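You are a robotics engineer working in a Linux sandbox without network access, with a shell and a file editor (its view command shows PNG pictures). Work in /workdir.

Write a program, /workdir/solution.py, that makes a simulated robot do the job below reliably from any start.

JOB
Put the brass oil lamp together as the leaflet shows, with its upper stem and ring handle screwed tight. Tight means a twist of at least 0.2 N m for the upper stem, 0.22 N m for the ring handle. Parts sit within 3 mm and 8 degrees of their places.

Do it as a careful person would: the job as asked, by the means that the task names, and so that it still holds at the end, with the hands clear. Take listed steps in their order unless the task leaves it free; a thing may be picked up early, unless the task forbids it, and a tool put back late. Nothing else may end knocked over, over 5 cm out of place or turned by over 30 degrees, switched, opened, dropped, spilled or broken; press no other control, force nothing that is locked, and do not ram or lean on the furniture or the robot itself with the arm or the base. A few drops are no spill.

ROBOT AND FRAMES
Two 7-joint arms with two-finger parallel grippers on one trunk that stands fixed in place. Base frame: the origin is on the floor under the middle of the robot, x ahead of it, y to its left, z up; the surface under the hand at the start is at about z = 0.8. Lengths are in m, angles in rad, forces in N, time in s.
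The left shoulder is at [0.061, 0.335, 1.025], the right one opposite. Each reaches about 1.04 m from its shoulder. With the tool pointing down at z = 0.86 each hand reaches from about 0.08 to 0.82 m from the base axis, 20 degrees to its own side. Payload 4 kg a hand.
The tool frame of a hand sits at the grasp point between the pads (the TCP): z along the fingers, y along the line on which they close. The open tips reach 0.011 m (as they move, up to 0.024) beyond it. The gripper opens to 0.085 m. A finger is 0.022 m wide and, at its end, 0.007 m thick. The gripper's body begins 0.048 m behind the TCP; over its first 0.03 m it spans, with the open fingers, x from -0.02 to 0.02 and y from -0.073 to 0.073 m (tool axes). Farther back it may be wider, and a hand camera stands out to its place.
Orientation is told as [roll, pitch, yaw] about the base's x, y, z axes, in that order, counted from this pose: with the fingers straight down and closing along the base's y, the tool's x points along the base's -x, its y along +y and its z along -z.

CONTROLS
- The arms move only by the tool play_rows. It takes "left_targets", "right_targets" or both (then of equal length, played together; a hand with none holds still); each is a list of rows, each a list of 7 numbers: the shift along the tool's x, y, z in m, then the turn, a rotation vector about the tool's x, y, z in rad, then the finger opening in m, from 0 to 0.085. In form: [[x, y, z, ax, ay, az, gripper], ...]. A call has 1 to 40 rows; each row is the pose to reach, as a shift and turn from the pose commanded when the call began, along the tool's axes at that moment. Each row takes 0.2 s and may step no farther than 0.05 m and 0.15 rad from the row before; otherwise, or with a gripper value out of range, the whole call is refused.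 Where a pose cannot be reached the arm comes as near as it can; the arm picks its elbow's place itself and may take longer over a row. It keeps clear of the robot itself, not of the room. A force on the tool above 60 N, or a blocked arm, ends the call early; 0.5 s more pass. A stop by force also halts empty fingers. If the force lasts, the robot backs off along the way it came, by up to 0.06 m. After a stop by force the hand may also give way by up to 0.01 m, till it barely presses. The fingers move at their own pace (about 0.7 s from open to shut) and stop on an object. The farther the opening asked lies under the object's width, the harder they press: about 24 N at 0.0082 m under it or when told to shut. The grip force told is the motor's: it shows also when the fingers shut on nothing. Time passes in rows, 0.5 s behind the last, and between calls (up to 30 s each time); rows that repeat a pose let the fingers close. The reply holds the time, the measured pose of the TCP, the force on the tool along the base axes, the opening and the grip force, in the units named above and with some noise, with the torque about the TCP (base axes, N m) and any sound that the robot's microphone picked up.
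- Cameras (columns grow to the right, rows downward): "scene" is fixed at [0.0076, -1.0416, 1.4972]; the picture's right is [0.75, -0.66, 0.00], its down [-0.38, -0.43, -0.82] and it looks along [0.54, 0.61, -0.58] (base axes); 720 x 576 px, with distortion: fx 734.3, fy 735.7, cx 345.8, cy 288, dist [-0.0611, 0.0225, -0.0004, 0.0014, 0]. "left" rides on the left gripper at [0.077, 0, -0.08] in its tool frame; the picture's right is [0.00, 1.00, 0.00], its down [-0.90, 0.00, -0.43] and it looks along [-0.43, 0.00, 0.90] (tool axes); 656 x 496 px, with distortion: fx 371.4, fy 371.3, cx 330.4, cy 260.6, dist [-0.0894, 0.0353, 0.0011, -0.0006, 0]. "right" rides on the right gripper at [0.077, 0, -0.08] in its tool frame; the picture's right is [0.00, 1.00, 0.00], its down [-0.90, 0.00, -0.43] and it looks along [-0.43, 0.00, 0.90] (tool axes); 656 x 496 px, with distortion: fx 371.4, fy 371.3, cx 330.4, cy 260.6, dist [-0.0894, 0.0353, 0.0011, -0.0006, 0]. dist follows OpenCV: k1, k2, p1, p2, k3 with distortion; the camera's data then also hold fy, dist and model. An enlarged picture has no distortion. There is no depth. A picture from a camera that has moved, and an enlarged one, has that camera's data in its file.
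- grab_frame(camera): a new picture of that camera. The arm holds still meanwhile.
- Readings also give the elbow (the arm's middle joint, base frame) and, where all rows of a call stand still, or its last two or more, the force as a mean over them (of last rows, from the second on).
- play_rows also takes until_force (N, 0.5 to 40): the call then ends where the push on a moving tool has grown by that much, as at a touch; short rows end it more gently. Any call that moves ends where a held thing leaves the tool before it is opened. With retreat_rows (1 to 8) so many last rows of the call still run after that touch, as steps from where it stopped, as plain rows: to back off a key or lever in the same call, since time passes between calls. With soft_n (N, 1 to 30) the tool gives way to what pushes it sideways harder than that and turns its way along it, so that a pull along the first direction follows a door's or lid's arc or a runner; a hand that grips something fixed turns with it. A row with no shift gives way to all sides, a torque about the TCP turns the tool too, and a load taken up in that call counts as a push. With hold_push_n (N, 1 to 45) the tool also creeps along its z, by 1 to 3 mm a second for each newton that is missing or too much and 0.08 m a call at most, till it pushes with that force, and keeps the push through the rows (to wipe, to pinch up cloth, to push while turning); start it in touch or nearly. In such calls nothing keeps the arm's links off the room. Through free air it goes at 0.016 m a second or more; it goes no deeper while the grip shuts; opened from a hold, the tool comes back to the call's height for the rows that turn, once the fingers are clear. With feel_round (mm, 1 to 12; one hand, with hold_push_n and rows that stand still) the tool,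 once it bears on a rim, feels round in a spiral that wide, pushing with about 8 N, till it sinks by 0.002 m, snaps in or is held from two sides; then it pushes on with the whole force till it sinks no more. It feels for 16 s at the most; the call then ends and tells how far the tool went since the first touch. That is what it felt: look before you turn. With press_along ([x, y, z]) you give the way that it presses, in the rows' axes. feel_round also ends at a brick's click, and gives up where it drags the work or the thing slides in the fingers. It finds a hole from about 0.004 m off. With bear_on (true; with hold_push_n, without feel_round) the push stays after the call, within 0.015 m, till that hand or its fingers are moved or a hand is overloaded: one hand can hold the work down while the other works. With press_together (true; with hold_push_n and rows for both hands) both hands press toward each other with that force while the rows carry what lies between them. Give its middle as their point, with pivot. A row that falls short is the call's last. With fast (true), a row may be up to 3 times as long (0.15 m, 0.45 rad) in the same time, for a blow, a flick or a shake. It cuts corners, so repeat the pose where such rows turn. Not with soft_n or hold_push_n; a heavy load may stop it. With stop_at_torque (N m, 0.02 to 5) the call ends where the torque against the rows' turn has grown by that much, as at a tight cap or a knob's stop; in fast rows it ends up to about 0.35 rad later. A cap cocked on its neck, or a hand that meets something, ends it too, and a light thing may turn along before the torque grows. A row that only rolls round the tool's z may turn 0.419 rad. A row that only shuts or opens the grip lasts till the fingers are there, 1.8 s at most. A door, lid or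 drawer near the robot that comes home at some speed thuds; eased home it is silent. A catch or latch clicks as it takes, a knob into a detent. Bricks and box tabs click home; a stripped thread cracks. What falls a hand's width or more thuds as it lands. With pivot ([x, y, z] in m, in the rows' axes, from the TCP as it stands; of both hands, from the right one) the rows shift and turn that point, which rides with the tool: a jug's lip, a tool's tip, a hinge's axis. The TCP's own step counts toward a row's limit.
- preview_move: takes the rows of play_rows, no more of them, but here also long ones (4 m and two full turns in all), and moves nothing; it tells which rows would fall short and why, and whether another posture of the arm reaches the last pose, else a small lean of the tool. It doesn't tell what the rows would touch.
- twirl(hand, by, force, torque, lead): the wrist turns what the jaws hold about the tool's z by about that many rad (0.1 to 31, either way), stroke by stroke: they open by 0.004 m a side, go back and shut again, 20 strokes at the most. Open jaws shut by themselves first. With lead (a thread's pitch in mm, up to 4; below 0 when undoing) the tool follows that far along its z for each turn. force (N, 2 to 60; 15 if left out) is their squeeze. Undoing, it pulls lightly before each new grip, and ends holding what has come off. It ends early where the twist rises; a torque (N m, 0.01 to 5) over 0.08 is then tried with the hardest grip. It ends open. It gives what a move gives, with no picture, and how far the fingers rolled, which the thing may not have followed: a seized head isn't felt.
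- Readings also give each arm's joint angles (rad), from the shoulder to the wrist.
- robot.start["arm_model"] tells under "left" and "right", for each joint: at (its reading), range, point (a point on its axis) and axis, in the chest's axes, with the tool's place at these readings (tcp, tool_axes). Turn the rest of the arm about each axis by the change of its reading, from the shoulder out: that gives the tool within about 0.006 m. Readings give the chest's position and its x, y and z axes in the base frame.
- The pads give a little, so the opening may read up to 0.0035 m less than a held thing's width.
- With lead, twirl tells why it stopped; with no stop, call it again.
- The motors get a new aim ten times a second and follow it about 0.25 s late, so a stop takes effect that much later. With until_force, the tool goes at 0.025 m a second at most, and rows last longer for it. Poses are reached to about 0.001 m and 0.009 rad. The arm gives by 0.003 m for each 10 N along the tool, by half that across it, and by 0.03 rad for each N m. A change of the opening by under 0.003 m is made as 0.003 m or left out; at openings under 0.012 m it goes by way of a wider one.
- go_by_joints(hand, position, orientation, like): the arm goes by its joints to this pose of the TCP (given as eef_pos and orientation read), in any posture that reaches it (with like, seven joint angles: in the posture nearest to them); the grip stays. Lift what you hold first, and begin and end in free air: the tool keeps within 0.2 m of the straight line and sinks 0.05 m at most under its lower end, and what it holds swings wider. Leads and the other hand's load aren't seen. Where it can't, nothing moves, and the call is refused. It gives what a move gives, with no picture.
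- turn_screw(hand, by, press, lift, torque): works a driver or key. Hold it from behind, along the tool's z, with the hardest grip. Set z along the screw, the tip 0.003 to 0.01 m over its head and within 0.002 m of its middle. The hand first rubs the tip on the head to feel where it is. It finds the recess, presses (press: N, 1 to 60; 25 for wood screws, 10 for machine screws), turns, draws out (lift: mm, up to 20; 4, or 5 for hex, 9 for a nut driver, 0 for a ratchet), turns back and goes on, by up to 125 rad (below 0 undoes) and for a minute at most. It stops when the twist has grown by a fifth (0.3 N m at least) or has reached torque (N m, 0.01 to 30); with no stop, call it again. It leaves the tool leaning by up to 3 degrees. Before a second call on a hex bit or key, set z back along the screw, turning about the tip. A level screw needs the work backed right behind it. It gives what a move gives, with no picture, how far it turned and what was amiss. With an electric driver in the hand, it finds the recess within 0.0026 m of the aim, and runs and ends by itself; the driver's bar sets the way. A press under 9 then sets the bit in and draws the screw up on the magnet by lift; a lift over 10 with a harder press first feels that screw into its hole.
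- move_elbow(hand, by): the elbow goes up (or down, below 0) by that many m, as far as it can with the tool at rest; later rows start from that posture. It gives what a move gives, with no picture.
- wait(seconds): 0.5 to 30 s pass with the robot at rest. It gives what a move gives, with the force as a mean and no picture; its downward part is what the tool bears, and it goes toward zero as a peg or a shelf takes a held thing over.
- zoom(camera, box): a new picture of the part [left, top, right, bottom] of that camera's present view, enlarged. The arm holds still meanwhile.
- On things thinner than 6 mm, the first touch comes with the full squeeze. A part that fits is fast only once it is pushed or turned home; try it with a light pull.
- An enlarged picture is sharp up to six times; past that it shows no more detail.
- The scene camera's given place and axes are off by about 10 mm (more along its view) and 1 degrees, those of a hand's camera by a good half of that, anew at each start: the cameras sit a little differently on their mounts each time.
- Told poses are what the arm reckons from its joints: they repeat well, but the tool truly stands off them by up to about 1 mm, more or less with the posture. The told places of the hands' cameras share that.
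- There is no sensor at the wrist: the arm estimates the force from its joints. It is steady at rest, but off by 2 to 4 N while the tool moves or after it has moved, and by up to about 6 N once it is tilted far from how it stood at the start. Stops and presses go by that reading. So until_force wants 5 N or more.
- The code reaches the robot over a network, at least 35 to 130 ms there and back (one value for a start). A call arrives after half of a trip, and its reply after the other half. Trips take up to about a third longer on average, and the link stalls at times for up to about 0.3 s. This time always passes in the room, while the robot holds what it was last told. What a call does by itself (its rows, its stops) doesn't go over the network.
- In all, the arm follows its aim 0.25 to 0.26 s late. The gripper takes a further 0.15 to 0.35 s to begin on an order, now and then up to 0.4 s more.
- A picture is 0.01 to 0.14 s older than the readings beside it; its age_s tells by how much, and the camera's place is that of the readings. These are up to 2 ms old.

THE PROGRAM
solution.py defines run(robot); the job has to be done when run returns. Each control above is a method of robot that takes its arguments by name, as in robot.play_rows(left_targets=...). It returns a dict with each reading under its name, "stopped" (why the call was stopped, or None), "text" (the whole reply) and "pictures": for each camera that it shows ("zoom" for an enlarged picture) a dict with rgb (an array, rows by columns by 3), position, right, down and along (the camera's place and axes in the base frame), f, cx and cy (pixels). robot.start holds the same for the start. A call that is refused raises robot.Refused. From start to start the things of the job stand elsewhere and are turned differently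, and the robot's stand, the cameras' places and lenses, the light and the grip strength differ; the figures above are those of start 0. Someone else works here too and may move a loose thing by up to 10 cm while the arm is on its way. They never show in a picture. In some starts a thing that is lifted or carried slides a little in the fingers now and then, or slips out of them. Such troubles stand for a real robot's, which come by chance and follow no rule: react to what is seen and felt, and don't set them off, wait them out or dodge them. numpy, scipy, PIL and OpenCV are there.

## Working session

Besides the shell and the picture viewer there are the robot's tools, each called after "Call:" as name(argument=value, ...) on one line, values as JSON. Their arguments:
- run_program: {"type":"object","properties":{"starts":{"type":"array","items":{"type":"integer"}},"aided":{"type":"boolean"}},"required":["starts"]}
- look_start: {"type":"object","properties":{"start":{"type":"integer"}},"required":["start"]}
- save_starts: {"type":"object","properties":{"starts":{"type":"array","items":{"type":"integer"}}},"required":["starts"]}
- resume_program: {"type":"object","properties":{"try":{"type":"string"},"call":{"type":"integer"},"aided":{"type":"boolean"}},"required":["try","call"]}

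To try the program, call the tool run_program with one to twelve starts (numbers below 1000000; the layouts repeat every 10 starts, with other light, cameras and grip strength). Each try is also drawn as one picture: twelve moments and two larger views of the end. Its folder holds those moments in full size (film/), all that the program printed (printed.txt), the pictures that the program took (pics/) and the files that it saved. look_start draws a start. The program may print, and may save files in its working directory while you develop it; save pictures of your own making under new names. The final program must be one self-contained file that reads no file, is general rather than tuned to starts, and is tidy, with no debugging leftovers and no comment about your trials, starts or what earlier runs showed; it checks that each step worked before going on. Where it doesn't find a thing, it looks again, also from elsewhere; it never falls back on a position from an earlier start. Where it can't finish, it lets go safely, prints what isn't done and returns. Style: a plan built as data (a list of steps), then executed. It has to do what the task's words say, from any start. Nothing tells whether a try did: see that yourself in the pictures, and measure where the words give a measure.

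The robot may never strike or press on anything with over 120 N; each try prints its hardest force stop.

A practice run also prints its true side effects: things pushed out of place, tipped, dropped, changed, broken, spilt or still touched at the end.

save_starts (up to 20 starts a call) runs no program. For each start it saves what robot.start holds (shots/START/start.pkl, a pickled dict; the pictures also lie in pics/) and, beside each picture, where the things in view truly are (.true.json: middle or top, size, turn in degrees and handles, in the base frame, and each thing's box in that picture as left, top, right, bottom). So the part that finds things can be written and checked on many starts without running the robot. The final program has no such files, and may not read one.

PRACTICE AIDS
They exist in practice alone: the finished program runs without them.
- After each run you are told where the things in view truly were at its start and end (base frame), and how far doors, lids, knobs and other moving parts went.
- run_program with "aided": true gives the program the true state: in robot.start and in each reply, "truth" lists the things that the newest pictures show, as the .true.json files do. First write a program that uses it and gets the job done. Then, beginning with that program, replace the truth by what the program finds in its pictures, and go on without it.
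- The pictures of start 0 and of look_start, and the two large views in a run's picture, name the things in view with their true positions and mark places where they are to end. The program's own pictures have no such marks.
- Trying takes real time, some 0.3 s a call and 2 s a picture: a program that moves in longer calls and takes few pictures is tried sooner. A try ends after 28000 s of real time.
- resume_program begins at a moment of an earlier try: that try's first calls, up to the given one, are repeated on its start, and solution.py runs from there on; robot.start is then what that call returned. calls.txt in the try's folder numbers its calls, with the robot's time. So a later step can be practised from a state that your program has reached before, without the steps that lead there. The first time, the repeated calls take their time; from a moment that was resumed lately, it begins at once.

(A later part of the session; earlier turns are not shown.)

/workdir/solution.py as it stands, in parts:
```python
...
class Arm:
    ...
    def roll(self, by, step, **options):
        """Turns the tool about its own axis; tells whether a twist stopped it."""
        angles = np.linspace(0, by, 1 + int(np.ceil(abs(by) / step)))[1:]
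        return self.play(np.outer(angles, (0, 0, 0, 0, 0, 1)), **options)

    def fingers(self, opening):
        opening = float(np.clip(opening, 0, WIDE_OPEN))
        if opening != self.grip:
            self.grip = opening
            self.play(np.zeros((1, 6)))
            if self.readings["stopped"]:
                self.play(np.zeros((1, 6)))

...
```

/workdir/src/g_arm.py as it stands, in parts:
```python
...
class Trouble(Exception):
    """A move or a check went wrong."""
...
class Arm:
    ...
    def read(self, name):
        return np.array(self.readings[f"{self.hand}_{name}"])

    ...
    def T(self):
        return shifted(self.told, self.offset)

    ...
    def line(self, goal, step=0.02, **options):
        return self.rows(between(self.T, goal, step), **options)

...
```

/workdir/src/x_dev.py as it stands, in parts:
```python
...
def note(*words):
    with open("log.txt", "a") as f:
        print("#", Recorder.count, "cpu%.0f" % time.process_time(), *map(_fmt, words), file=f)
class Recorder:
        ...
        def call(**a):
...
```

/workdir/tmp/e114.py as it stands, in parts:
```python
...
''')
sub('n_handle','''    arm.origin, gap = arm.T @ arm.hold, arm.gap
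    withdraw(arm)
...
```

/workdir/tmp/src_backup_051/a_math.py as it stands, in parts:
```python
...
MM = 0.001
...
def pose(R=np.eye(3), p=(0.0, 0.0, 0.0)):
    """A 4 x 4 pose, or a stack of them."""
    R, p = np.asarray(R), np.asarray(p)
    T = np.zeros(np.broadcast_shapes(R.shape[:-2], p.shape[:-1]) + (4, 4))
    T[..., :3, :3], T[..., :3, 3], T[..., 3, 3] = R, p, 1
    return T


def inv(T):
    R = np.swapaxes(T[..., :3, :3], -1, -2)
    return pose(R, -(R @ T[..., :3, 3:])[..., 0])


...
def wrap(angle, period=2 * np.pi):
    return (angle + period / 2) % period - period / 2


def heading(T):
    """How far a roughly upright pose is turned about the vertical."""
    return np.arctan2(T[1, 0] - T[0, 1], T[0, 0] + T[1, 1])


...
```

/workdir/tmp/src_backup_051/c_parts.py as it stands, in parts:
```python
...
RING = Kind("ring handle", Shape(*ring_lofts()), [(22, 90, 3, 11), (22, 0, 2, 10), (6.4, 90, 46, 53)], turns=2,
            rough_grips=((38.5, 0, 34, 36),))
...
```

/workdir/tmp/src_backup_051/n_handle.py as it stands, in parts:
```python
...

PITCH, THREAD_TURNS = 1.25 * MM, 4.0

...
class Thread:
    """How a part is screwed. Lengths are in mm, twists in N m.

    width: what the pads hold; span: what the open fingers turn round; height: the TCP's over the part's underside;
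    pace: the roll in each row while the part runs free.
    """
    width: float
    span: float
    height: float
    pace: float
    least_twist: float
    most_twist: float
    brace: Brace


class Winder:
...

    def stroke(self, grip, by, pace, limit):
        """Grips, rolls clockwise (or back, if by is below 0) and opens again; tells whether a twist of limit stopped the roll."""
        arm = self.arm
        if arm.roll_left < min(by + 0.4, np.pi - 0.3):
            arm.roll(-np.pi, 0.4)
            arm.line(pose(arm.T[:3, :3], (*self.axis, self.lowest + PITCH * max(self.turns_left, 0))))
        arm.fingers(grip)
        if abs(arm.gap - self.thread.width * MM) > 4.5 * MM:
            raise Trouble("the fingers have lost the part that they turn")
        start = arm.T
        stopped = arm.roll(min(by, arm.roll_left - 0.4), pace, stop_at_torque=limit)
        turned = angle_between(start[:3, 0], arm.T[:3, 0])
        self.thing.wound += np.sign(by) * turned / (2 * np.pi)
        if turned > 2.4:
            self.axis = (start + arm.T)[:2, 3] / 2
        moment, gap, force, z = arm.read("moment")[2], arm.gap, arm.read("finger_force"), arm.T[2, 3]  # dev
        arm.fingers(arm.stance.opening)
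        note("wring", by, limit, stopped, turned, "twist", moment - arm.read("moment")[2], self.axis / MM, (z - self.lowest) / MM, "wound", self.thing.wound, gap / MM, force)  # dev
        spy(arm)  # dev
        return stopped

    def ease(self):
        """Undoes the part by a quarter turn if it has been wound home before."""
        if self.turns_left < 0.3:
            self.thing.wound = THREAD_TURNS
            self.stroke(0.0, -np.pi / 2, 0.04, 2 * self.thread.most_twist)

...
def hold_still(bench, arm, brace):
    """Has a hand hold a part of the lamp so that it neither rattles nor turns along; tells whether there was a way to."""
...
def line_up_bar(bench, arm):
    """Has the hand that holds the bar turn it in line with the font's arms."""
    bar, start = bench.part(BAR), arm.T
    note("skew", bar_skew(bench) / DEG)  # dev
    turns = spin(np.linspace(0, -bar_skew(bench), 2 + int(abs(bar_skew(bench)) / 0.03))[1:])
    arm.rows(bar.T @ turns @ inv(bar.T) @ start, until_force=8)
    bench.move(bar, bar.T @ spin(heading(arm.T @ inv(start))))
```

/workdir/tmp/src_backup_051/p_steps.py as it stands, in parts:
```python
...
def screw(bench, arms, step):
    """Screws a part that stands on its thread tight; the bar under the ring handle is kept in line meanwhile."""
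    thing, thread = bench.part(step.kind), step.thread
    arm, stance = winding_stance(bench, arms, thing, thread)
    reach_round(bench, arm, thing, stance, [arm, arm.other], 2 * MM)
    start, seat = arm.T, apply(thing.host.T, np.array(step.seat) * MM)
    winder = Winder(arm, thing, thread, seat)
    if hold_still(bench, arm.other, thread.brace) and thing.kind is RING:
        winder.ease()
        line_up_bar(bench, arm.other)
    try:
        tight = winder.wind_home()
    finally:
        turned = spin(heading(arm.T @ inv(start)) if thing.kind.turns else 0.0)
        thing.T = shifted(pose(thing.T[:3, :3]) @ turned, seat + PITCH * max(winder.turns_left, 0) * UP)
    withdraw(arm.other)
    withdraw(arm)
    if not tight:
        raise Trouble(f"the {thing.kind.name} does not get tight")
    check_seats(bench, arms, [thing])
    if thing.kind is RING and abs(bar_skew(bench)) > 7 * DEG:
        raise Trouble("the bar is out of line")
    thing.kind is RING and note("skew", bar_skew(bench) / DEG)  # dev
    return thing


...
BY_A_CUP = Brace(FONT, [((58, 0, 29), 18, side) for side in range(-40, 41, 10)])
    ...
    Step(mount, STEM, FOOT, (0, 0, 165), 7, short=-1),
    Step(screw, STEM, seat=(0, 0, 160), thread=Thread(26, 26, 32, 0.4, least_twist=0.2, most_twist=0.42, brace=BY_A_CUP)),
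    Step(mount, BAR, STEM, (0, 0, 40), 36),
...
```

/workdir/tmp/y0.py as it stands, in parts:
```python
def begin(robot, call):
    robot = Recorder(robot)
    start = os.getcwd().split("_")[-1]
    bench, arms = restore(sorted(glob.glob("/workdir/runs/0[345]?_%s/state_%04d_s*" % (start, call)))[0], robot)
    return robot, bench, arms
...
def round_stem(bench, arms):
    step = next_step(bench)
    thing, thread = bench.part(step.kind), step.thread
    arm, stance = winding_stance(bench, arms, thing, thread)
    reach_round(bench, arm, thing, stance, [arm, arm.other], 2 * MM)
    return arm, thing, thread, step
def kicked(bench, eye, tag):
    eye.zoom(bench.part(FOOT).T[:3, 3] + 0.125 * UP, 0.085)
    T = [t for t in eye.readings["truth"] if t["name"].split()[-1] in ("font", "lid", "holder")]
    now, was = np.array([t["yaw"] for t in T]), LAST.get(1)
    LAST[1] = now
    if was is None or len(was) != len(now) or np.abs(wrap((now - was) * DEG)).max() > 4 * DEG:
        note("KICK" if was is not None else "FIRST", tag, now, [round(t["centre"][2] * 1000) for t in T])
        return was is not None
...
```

```bash
cd /workdir
cat > tmp/y12.py <<'E'
def run(robot):
    robot, bench, arms = begin(robot, 489)
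    arm, thing, thread, step = round_stem(bench, arms)
    kicked(bench, arm.other, "before")
    for k in range(15):
        arm.fingers(0.0); arm.fingers(0.05); arm.fingers(0.0); arm.fingers(0.05)
        if kicked(bench, arm.other, "pair%d" % k): return
        arm.roll(0.2 * (-1) ** (k // 4), 0.3)
    note("TRUE calm")
    for k in range(4):
        arm.fingers(0.0); arm.fingers(0.024); arm.call("wait", seconds=1)
        if kicked(bench, arm.other, "squeeze%d" % k): return
E
cat src/[a-w]_*.py src/x_dev.py tmp/y0.py tmp/y12.py > solution.py; python3 -m py_compile solution.py
```

```text
(no output)
```

Call:
resume_program(try="036_start51", call=489, aided=true)

```text
start 51: the program ran to its end; ended at 926 s after 88 calls; force stops 0; side effects: none; picture: runs/064_start51/film.png
truly, at the start (base frame, m): lamp foot middle [0.7, -0.01, 0.886], turned -90.0 degrees; baluster middle [0.585, 0.2, 0.833], turned -90.0 degrees; drip pan middle [0.68, 0.355, 0.821], turned -96.0 degrees; brass bead middle [0.562, 0.123, 0.823], turned -165.0 degrees; oil font middle [0.71, 0.16, 0.834], turned -45.0 degrees; wick holder middle [0.57, 0.32, 0.822], turned -90.0 degrees; wick holder middle [0.57, 0.27, 0.822], turned -90.0 degrees; wick holder middle [0.556, 0.382, 0.808], turned 177.0 degrees; wick holder middle [0.62, 0.27, 0.822], turned -90.0 degrees; font lid middle [0.605, -0.134, 0.824], turned 150.0 degrees; shade bar middle [0.666, -0.206, 0.822], turned -93.0 degrees; fluted collar middle [0.659, -0.337, 0.82], turned -157.0 degrees; lamp shade middle [0.752, -0.181, 0.85], turned -3.0 degrees; lamp shade middle [0.748, -0.256, 0.85], turned -3.0 degrees; upper stem middle [0.567, -0.24, 0.826], turned 90.0 degrees; ring handle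 middle [0.711, -0.264, 0.822], turned -39.0 degrees
truly, at the end (base frame, m): lamp foot middle [0.583, -0.035, 0.886], turned -76.0 degrees; baluster middle [0.583, -0.035, 0.847], turned -110.0 degrees; drip pan middle [0.583, -0.035, 0.874], turned 141.0 degrees; brass bead middle [0.583, -0.035, 0.891], turned -149.0 degrees; oil font middle [0.583, -0.035, 0.92], turned -33.0 degrees; wick holder middle [0.571, -0.058, 0.877], turned -60.0 degrees; wick holder middle [0.593, -0.099, 0.815], turned 148.0 degrees; wick holder middle [0.883, 0.092, 0.808], turned 115.0 degrees; wick holder middle [0.534, -0.004, 0.946], turned -147.0 degrees; font lid middle [0.583, -0.035, 0.95], turned 112.0 degrees; shade bar middle [0.666, -0.206, 0.822], turned -93.0 degrees; fluted collar middle [0.659, -0.337, 0.82], turned -157.0 degrees; lamp shade middle [0.752, -0.181, 0.85], turned -3.0 degrees; lamp shade middle [0.748, -0.256, 0.85], turned -3.0 degrees; upper stem middle [0.583, -0.035, 1.003], turned -84.0 degrees; ring handle middle [0.711, -0.264, 0.822], turned -39.0 degrees
```

```bash
cd /workdir; r=$(ls runs | tail -1); grep -E "TRUE|TEXT|KICK|FIRST" runs/$r/log.txt | cut -c1-200 | sed 's/cpu[0-9]* TRUE//'; grep -E "play_rows|wait" runs/$r/log.txt | tail -5 | cut -c1-190; cut -c1-1500 runs/$r/printed.txt
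```

```text
# 500 cpu2 FIRST before [ -30.  -92. -151.   72. -121.  127.] (920 946 946 946 946 950)
    TEXT heard: thud
# 577 cpu2 KICK pair12 [ -33.  -60.  148.  137. -147.  112.] (920 877 815 808 946 950)
572 t920 play_rows r n1 [ 0.    0.    0.    0.    0.   11.46 50.  ]  -> [582.9 -35.6 998.1] F [-0.8 -2.5 -1.6] M [ 0.21 -0.26 -0.19] gap 50.1/0 
573 t921 play_rows r n1 [0. 0. 0. 0. 0. 0. 0.]  -> [583.  -35.4 998.4] F [-2.5 -2.5  0.2] M [ 0.38 -0.56 -0.01] gap 25.5/30 
574 t923 play_rows r n1 [ 0.  0.  0.  0.  0.  0. 50.]  -> [583.  -35.4 998.4] F [-1.3 -3.  -0.7] M [ 0.3  -0.38 -0.13] gap 49.5/0 
575 t924 play_rows r n1 [0. 0. 0. 0. 0. 0. 0.]  -> [583.  -35.4 998.4] F [-1.5 -3.1 -0.6] M [ 0.3  -0.44 -0.11] gap 25.5/31 
576 t926 play_rows r n1 [ 0.  0.  0.  0.  0.  0. 50.]  -> [583.1 -35.4 998.4] F [-1.7 -3.1 -0.7] M [ 0.32 -0.45 -0.11] gap 49.5/0 
```

```bash
cd /workdir
cat > tmp/e117.py <<'E'
from tmp.ed import *
sub('n_handle', '''    pace: the roll in each row while the part runs free.
''', '''    pace: the roll in each row while the part runs free; shaky: the turns during which it still has play on its thread.
''')
sub('n_handle', '''    most_twist: float
    brace: Brace
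''', '''    most_twist: float
    brace: Brace
    shaky: float = 0.0
''')
cut('n_handle', '    def stroke(self, grip, by, pace, limit):', '        moment, gap, force, z = arm.read("moment")', '''    def roll_back(self, *angles):
        """Rolls the open hand back and brings it over the part's middle again."""
        for angle in angles:
            self.arm.roll(-angle, 0.4)
        self.arm.line(pose(self.arm.T[:3, :3], (*self.axis, self.lowest + PITCH * max(self.turns_left, 0))))

    def stroke(self, grip, by, pace, limit):
        """Grips, rolls clockwise (or back, if by is below 0) and opens again; tells whether a twist of limit stopped the roll."""
        arm = self.arm
        if arm.roll_left < min(by + 0.4, np.pi - 0.3):
            self.roll_back([np.pi])
        arm.fingers(grip)
        if abs(arm.gap - self.thread.width * MM) > 4.5 * MM:
            raise Trouble("the fingers have lost the part that they turn")
        start, left = arm.T, arm.roll_left
        stopped = arm.roll(min(by, left - 0.35), pace, stop_at_torque=limit)
        turned = left - arm.roll_left
        turned += wrap(heading(start @ inv(arm.T)) - turned)
        self.thing.wound += turned / (2 * np.pi)
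        if abs(turned - np.pi) < 0.75:
            self.axis = (start + arm.T)[:2, 3] / 2
''')
sub('n_handle', '''    def roll_back(self, *angles):''', '''    def roll_back(self, angles):''')
sub('n_handle', '''    def ease(self):''', '''    def start_on(self):
        """Gets past the shaky turns in the fewest strokes and with the hardest grip, since a light touch sets the lamp rattling."""
        arm = self.arm
        for _ in range(4):
            if self.thing.wound < self.thread.shaky:
                self.roll_back(LONGEST_ROLL - arm.roll_left for _ in range(2) if arm.roll_left < LONGEST_ROLL - 0.15)
                note("left", arm.roll_left)  # dev
                self.stroke(0.0, LONGEST_ROLL, self.thread.pace, self.thread.most_twist)

    def ease(self):''')
sub('n_handle', 'PITCH, THREAD_TURNS = 1.25 * MM, 4.0', 'PITCH, THREAD_TURNS, LONGEST_ROLL = 1.25 * MM, 4.0, 5.85')
sub('p_steps', '''    if hold_still(bench, arm.other, thread.brace) and thing.kind is RING:
        winder.ease()
        line_up_bar(bench, arm.other)
    try:
''', '''    try:
        winder.start_on()
        if hold_still(bench, arm.other, thread.brace) and thing.kind is RING:
            winder.ease()
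            line_up_bar(bench, arm.other)
''')
sub('p_steps', 'most_twist=0.42, brace=BY_A_CUP)', 'most_twist=0.42, brace=BY_A_CUP, shaky=1.55)')
E
python3 -m tmp.e117; grep -n "def heading" -A4 src/a_math.py; grep -n "def wrap" -A3 src/a_math.py; sed -n '/^class Winder/,/def ease/p' src/n_handle.py
```

```text
84:def heading(T):
85-    """How far a roughly upright pose is turned about the vertical."""
86-    return np.arctan2(T[1, 0] - T[0, 1], T[0, 0] + T[1, 1])
87-
88-
80:def wrap(angle, period=2 * np.pi):
81-    return (angle + period / 2) % period - period / 2
82-
83-
class Winder:
    """A hand that stands over a threaded part with its open fingers round it, and follows it down to its seat."""

    def __init__(self, arm, thing, thread, seat):
        self.arm, self.thing, self.thread = arm, thing, thread
        self.axis, self.lowest = arm.T[:2, 3], seat[2] + thread.height * MM

    @property
    def turns_left(self):
        return THREAD_TURNS - self.thing.wound

    def roll_back(self, angles):
        """Rolls the open hand back and brings it over the part's middle again."""
        for angle in angles:
            self.arm.roll(-angle, 0.4)
        self.arm.line(pose(self.arm.T[:3, :3], (*self.axis, self.lowest + PITCH * max(self.turns_left, 0))))

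    def stroke(self, grip, by, pace, limit):
        """Grips, rolls clockwise (or back, if by is below 0) and opens again; tells whether a twist of limit stopped the roll."""
        arm = self.arm
        if arm.roll_left < min(by + 0.4, np.pi - 0.3):
            self.roll_back([np.pi])
        arm.fingers(grip)
        if abs(arm.gap - self.thread.width * MM) > 4.5 * MM:
            raise Trouble("the fingers have lost the part that they turn")
        start, left = arm.T, arm.roll_left
        stopped = arm.roll(min(by, left - 0.35), pace, stop_at_torque=limit)
        turned = left - arm.roll_left
        turned += wrap(heading(start @ inv(arm.T)) - turned)
        self.thing.wound += turned / (2 * np.pi)
        if abs(turned - np.pi) < 0.75:
            self.axis = (start + arm.T)[:2, 3] / 2
        moment, gap, force, z = arm.read("moment")[2], arm.gap, arm.read("finger_force"), arm.T[2, 3]  # dev
        arm.fingers(arm.stance.opening)
        note("wring", by, limit, stopped, turned, "twist", moment - arm.read("moment")[2], self.axis / MM, (z - self.lowest) / MM, "wound", self.thing.wound, gap / MM, force)  # dev
        spy(arm)  # dev
        return stopped

    def start_on(self):
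        """Gets past the shaky turns in the fewest strokes and with the hardest grip, since a light touch sets the lamp rattling."""
        arm = self.arm
        for _ in range(4):
            if self.thing.wound < self.thread.shaky:
                self.roll_back(LONGEST_ROLL - arm.roll_left for _ in range(2) if arm.roll_left < LONGEST_ROLL - 0.15)
                note("left", arm.roll_left)  # dev
                self.stroke(0.0, LONGEST_ROLL, self.thread.pace, self.thread.most_twist)

    def ease(self):
```

```bash
cd /workdir && ls && wc -l src/*.py && cat build.sh
```

```text
__pycache__
build.sh
dev.py
lg.py
lg.sh
mont.py
pics
raw.sh
runs
shots
solution.py
src
start0
tmp
truths.py
xb.sh
    93 src/a_math.py
    78 src/b_shapes.py
   184 src/c_parts.py
    62 src/d_view.py
   153 src/e_fit.py
    97 src/f_chain.py
   149 src/g_arm.py
   233 src/h_bench.py
   238 src/i_survey.py
   232 src/j_find.py
   258 src/k_grasp.py
    78 src/l_moves.py
   145 src/m_look.py
   441 src/n_handle.py
    61 src/o_place.py
   265 src/p_steps.py
    65 src/q_run.py
    92 src/x_dev.py
  2924 total
#!/bin/bash
# usage: build.sh            the final program
#        build.sh dev        the same with logging
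#        build.sh exp.py     with logging and another run()
#        build.sh RUN CALL   with logging, going on from the saved state of that call
cd /workdir
if [ -z "$1" ]; then cat src/[a-w]_*.py | grep -v '# dev$' > solution.py
elif [ "$1" = dev ]; then cat src/[a-w]_*.py src/x_dev.py > solution.py
elif [ -n "$2" ]; then f=$(ls /workdir/runs/$1/state_$(printf %04d $2)_*.pkl | tail -1); cat src/[a-w]_*.py src/x_dev.py > solution.py
  printf 'def run(robot):\n    robot = Recorder(robot)\n    bench, arms = restore("%s", robot)\n    %s\n    carry_out(bench, arms)\n' $f "${3:-pass}" >> solution.py
else cat src/[a-w]_*.py src/x_dev.py "$@" > solution.py; fi
python3 -m py_compile solution.py && wc -l solution.py
```

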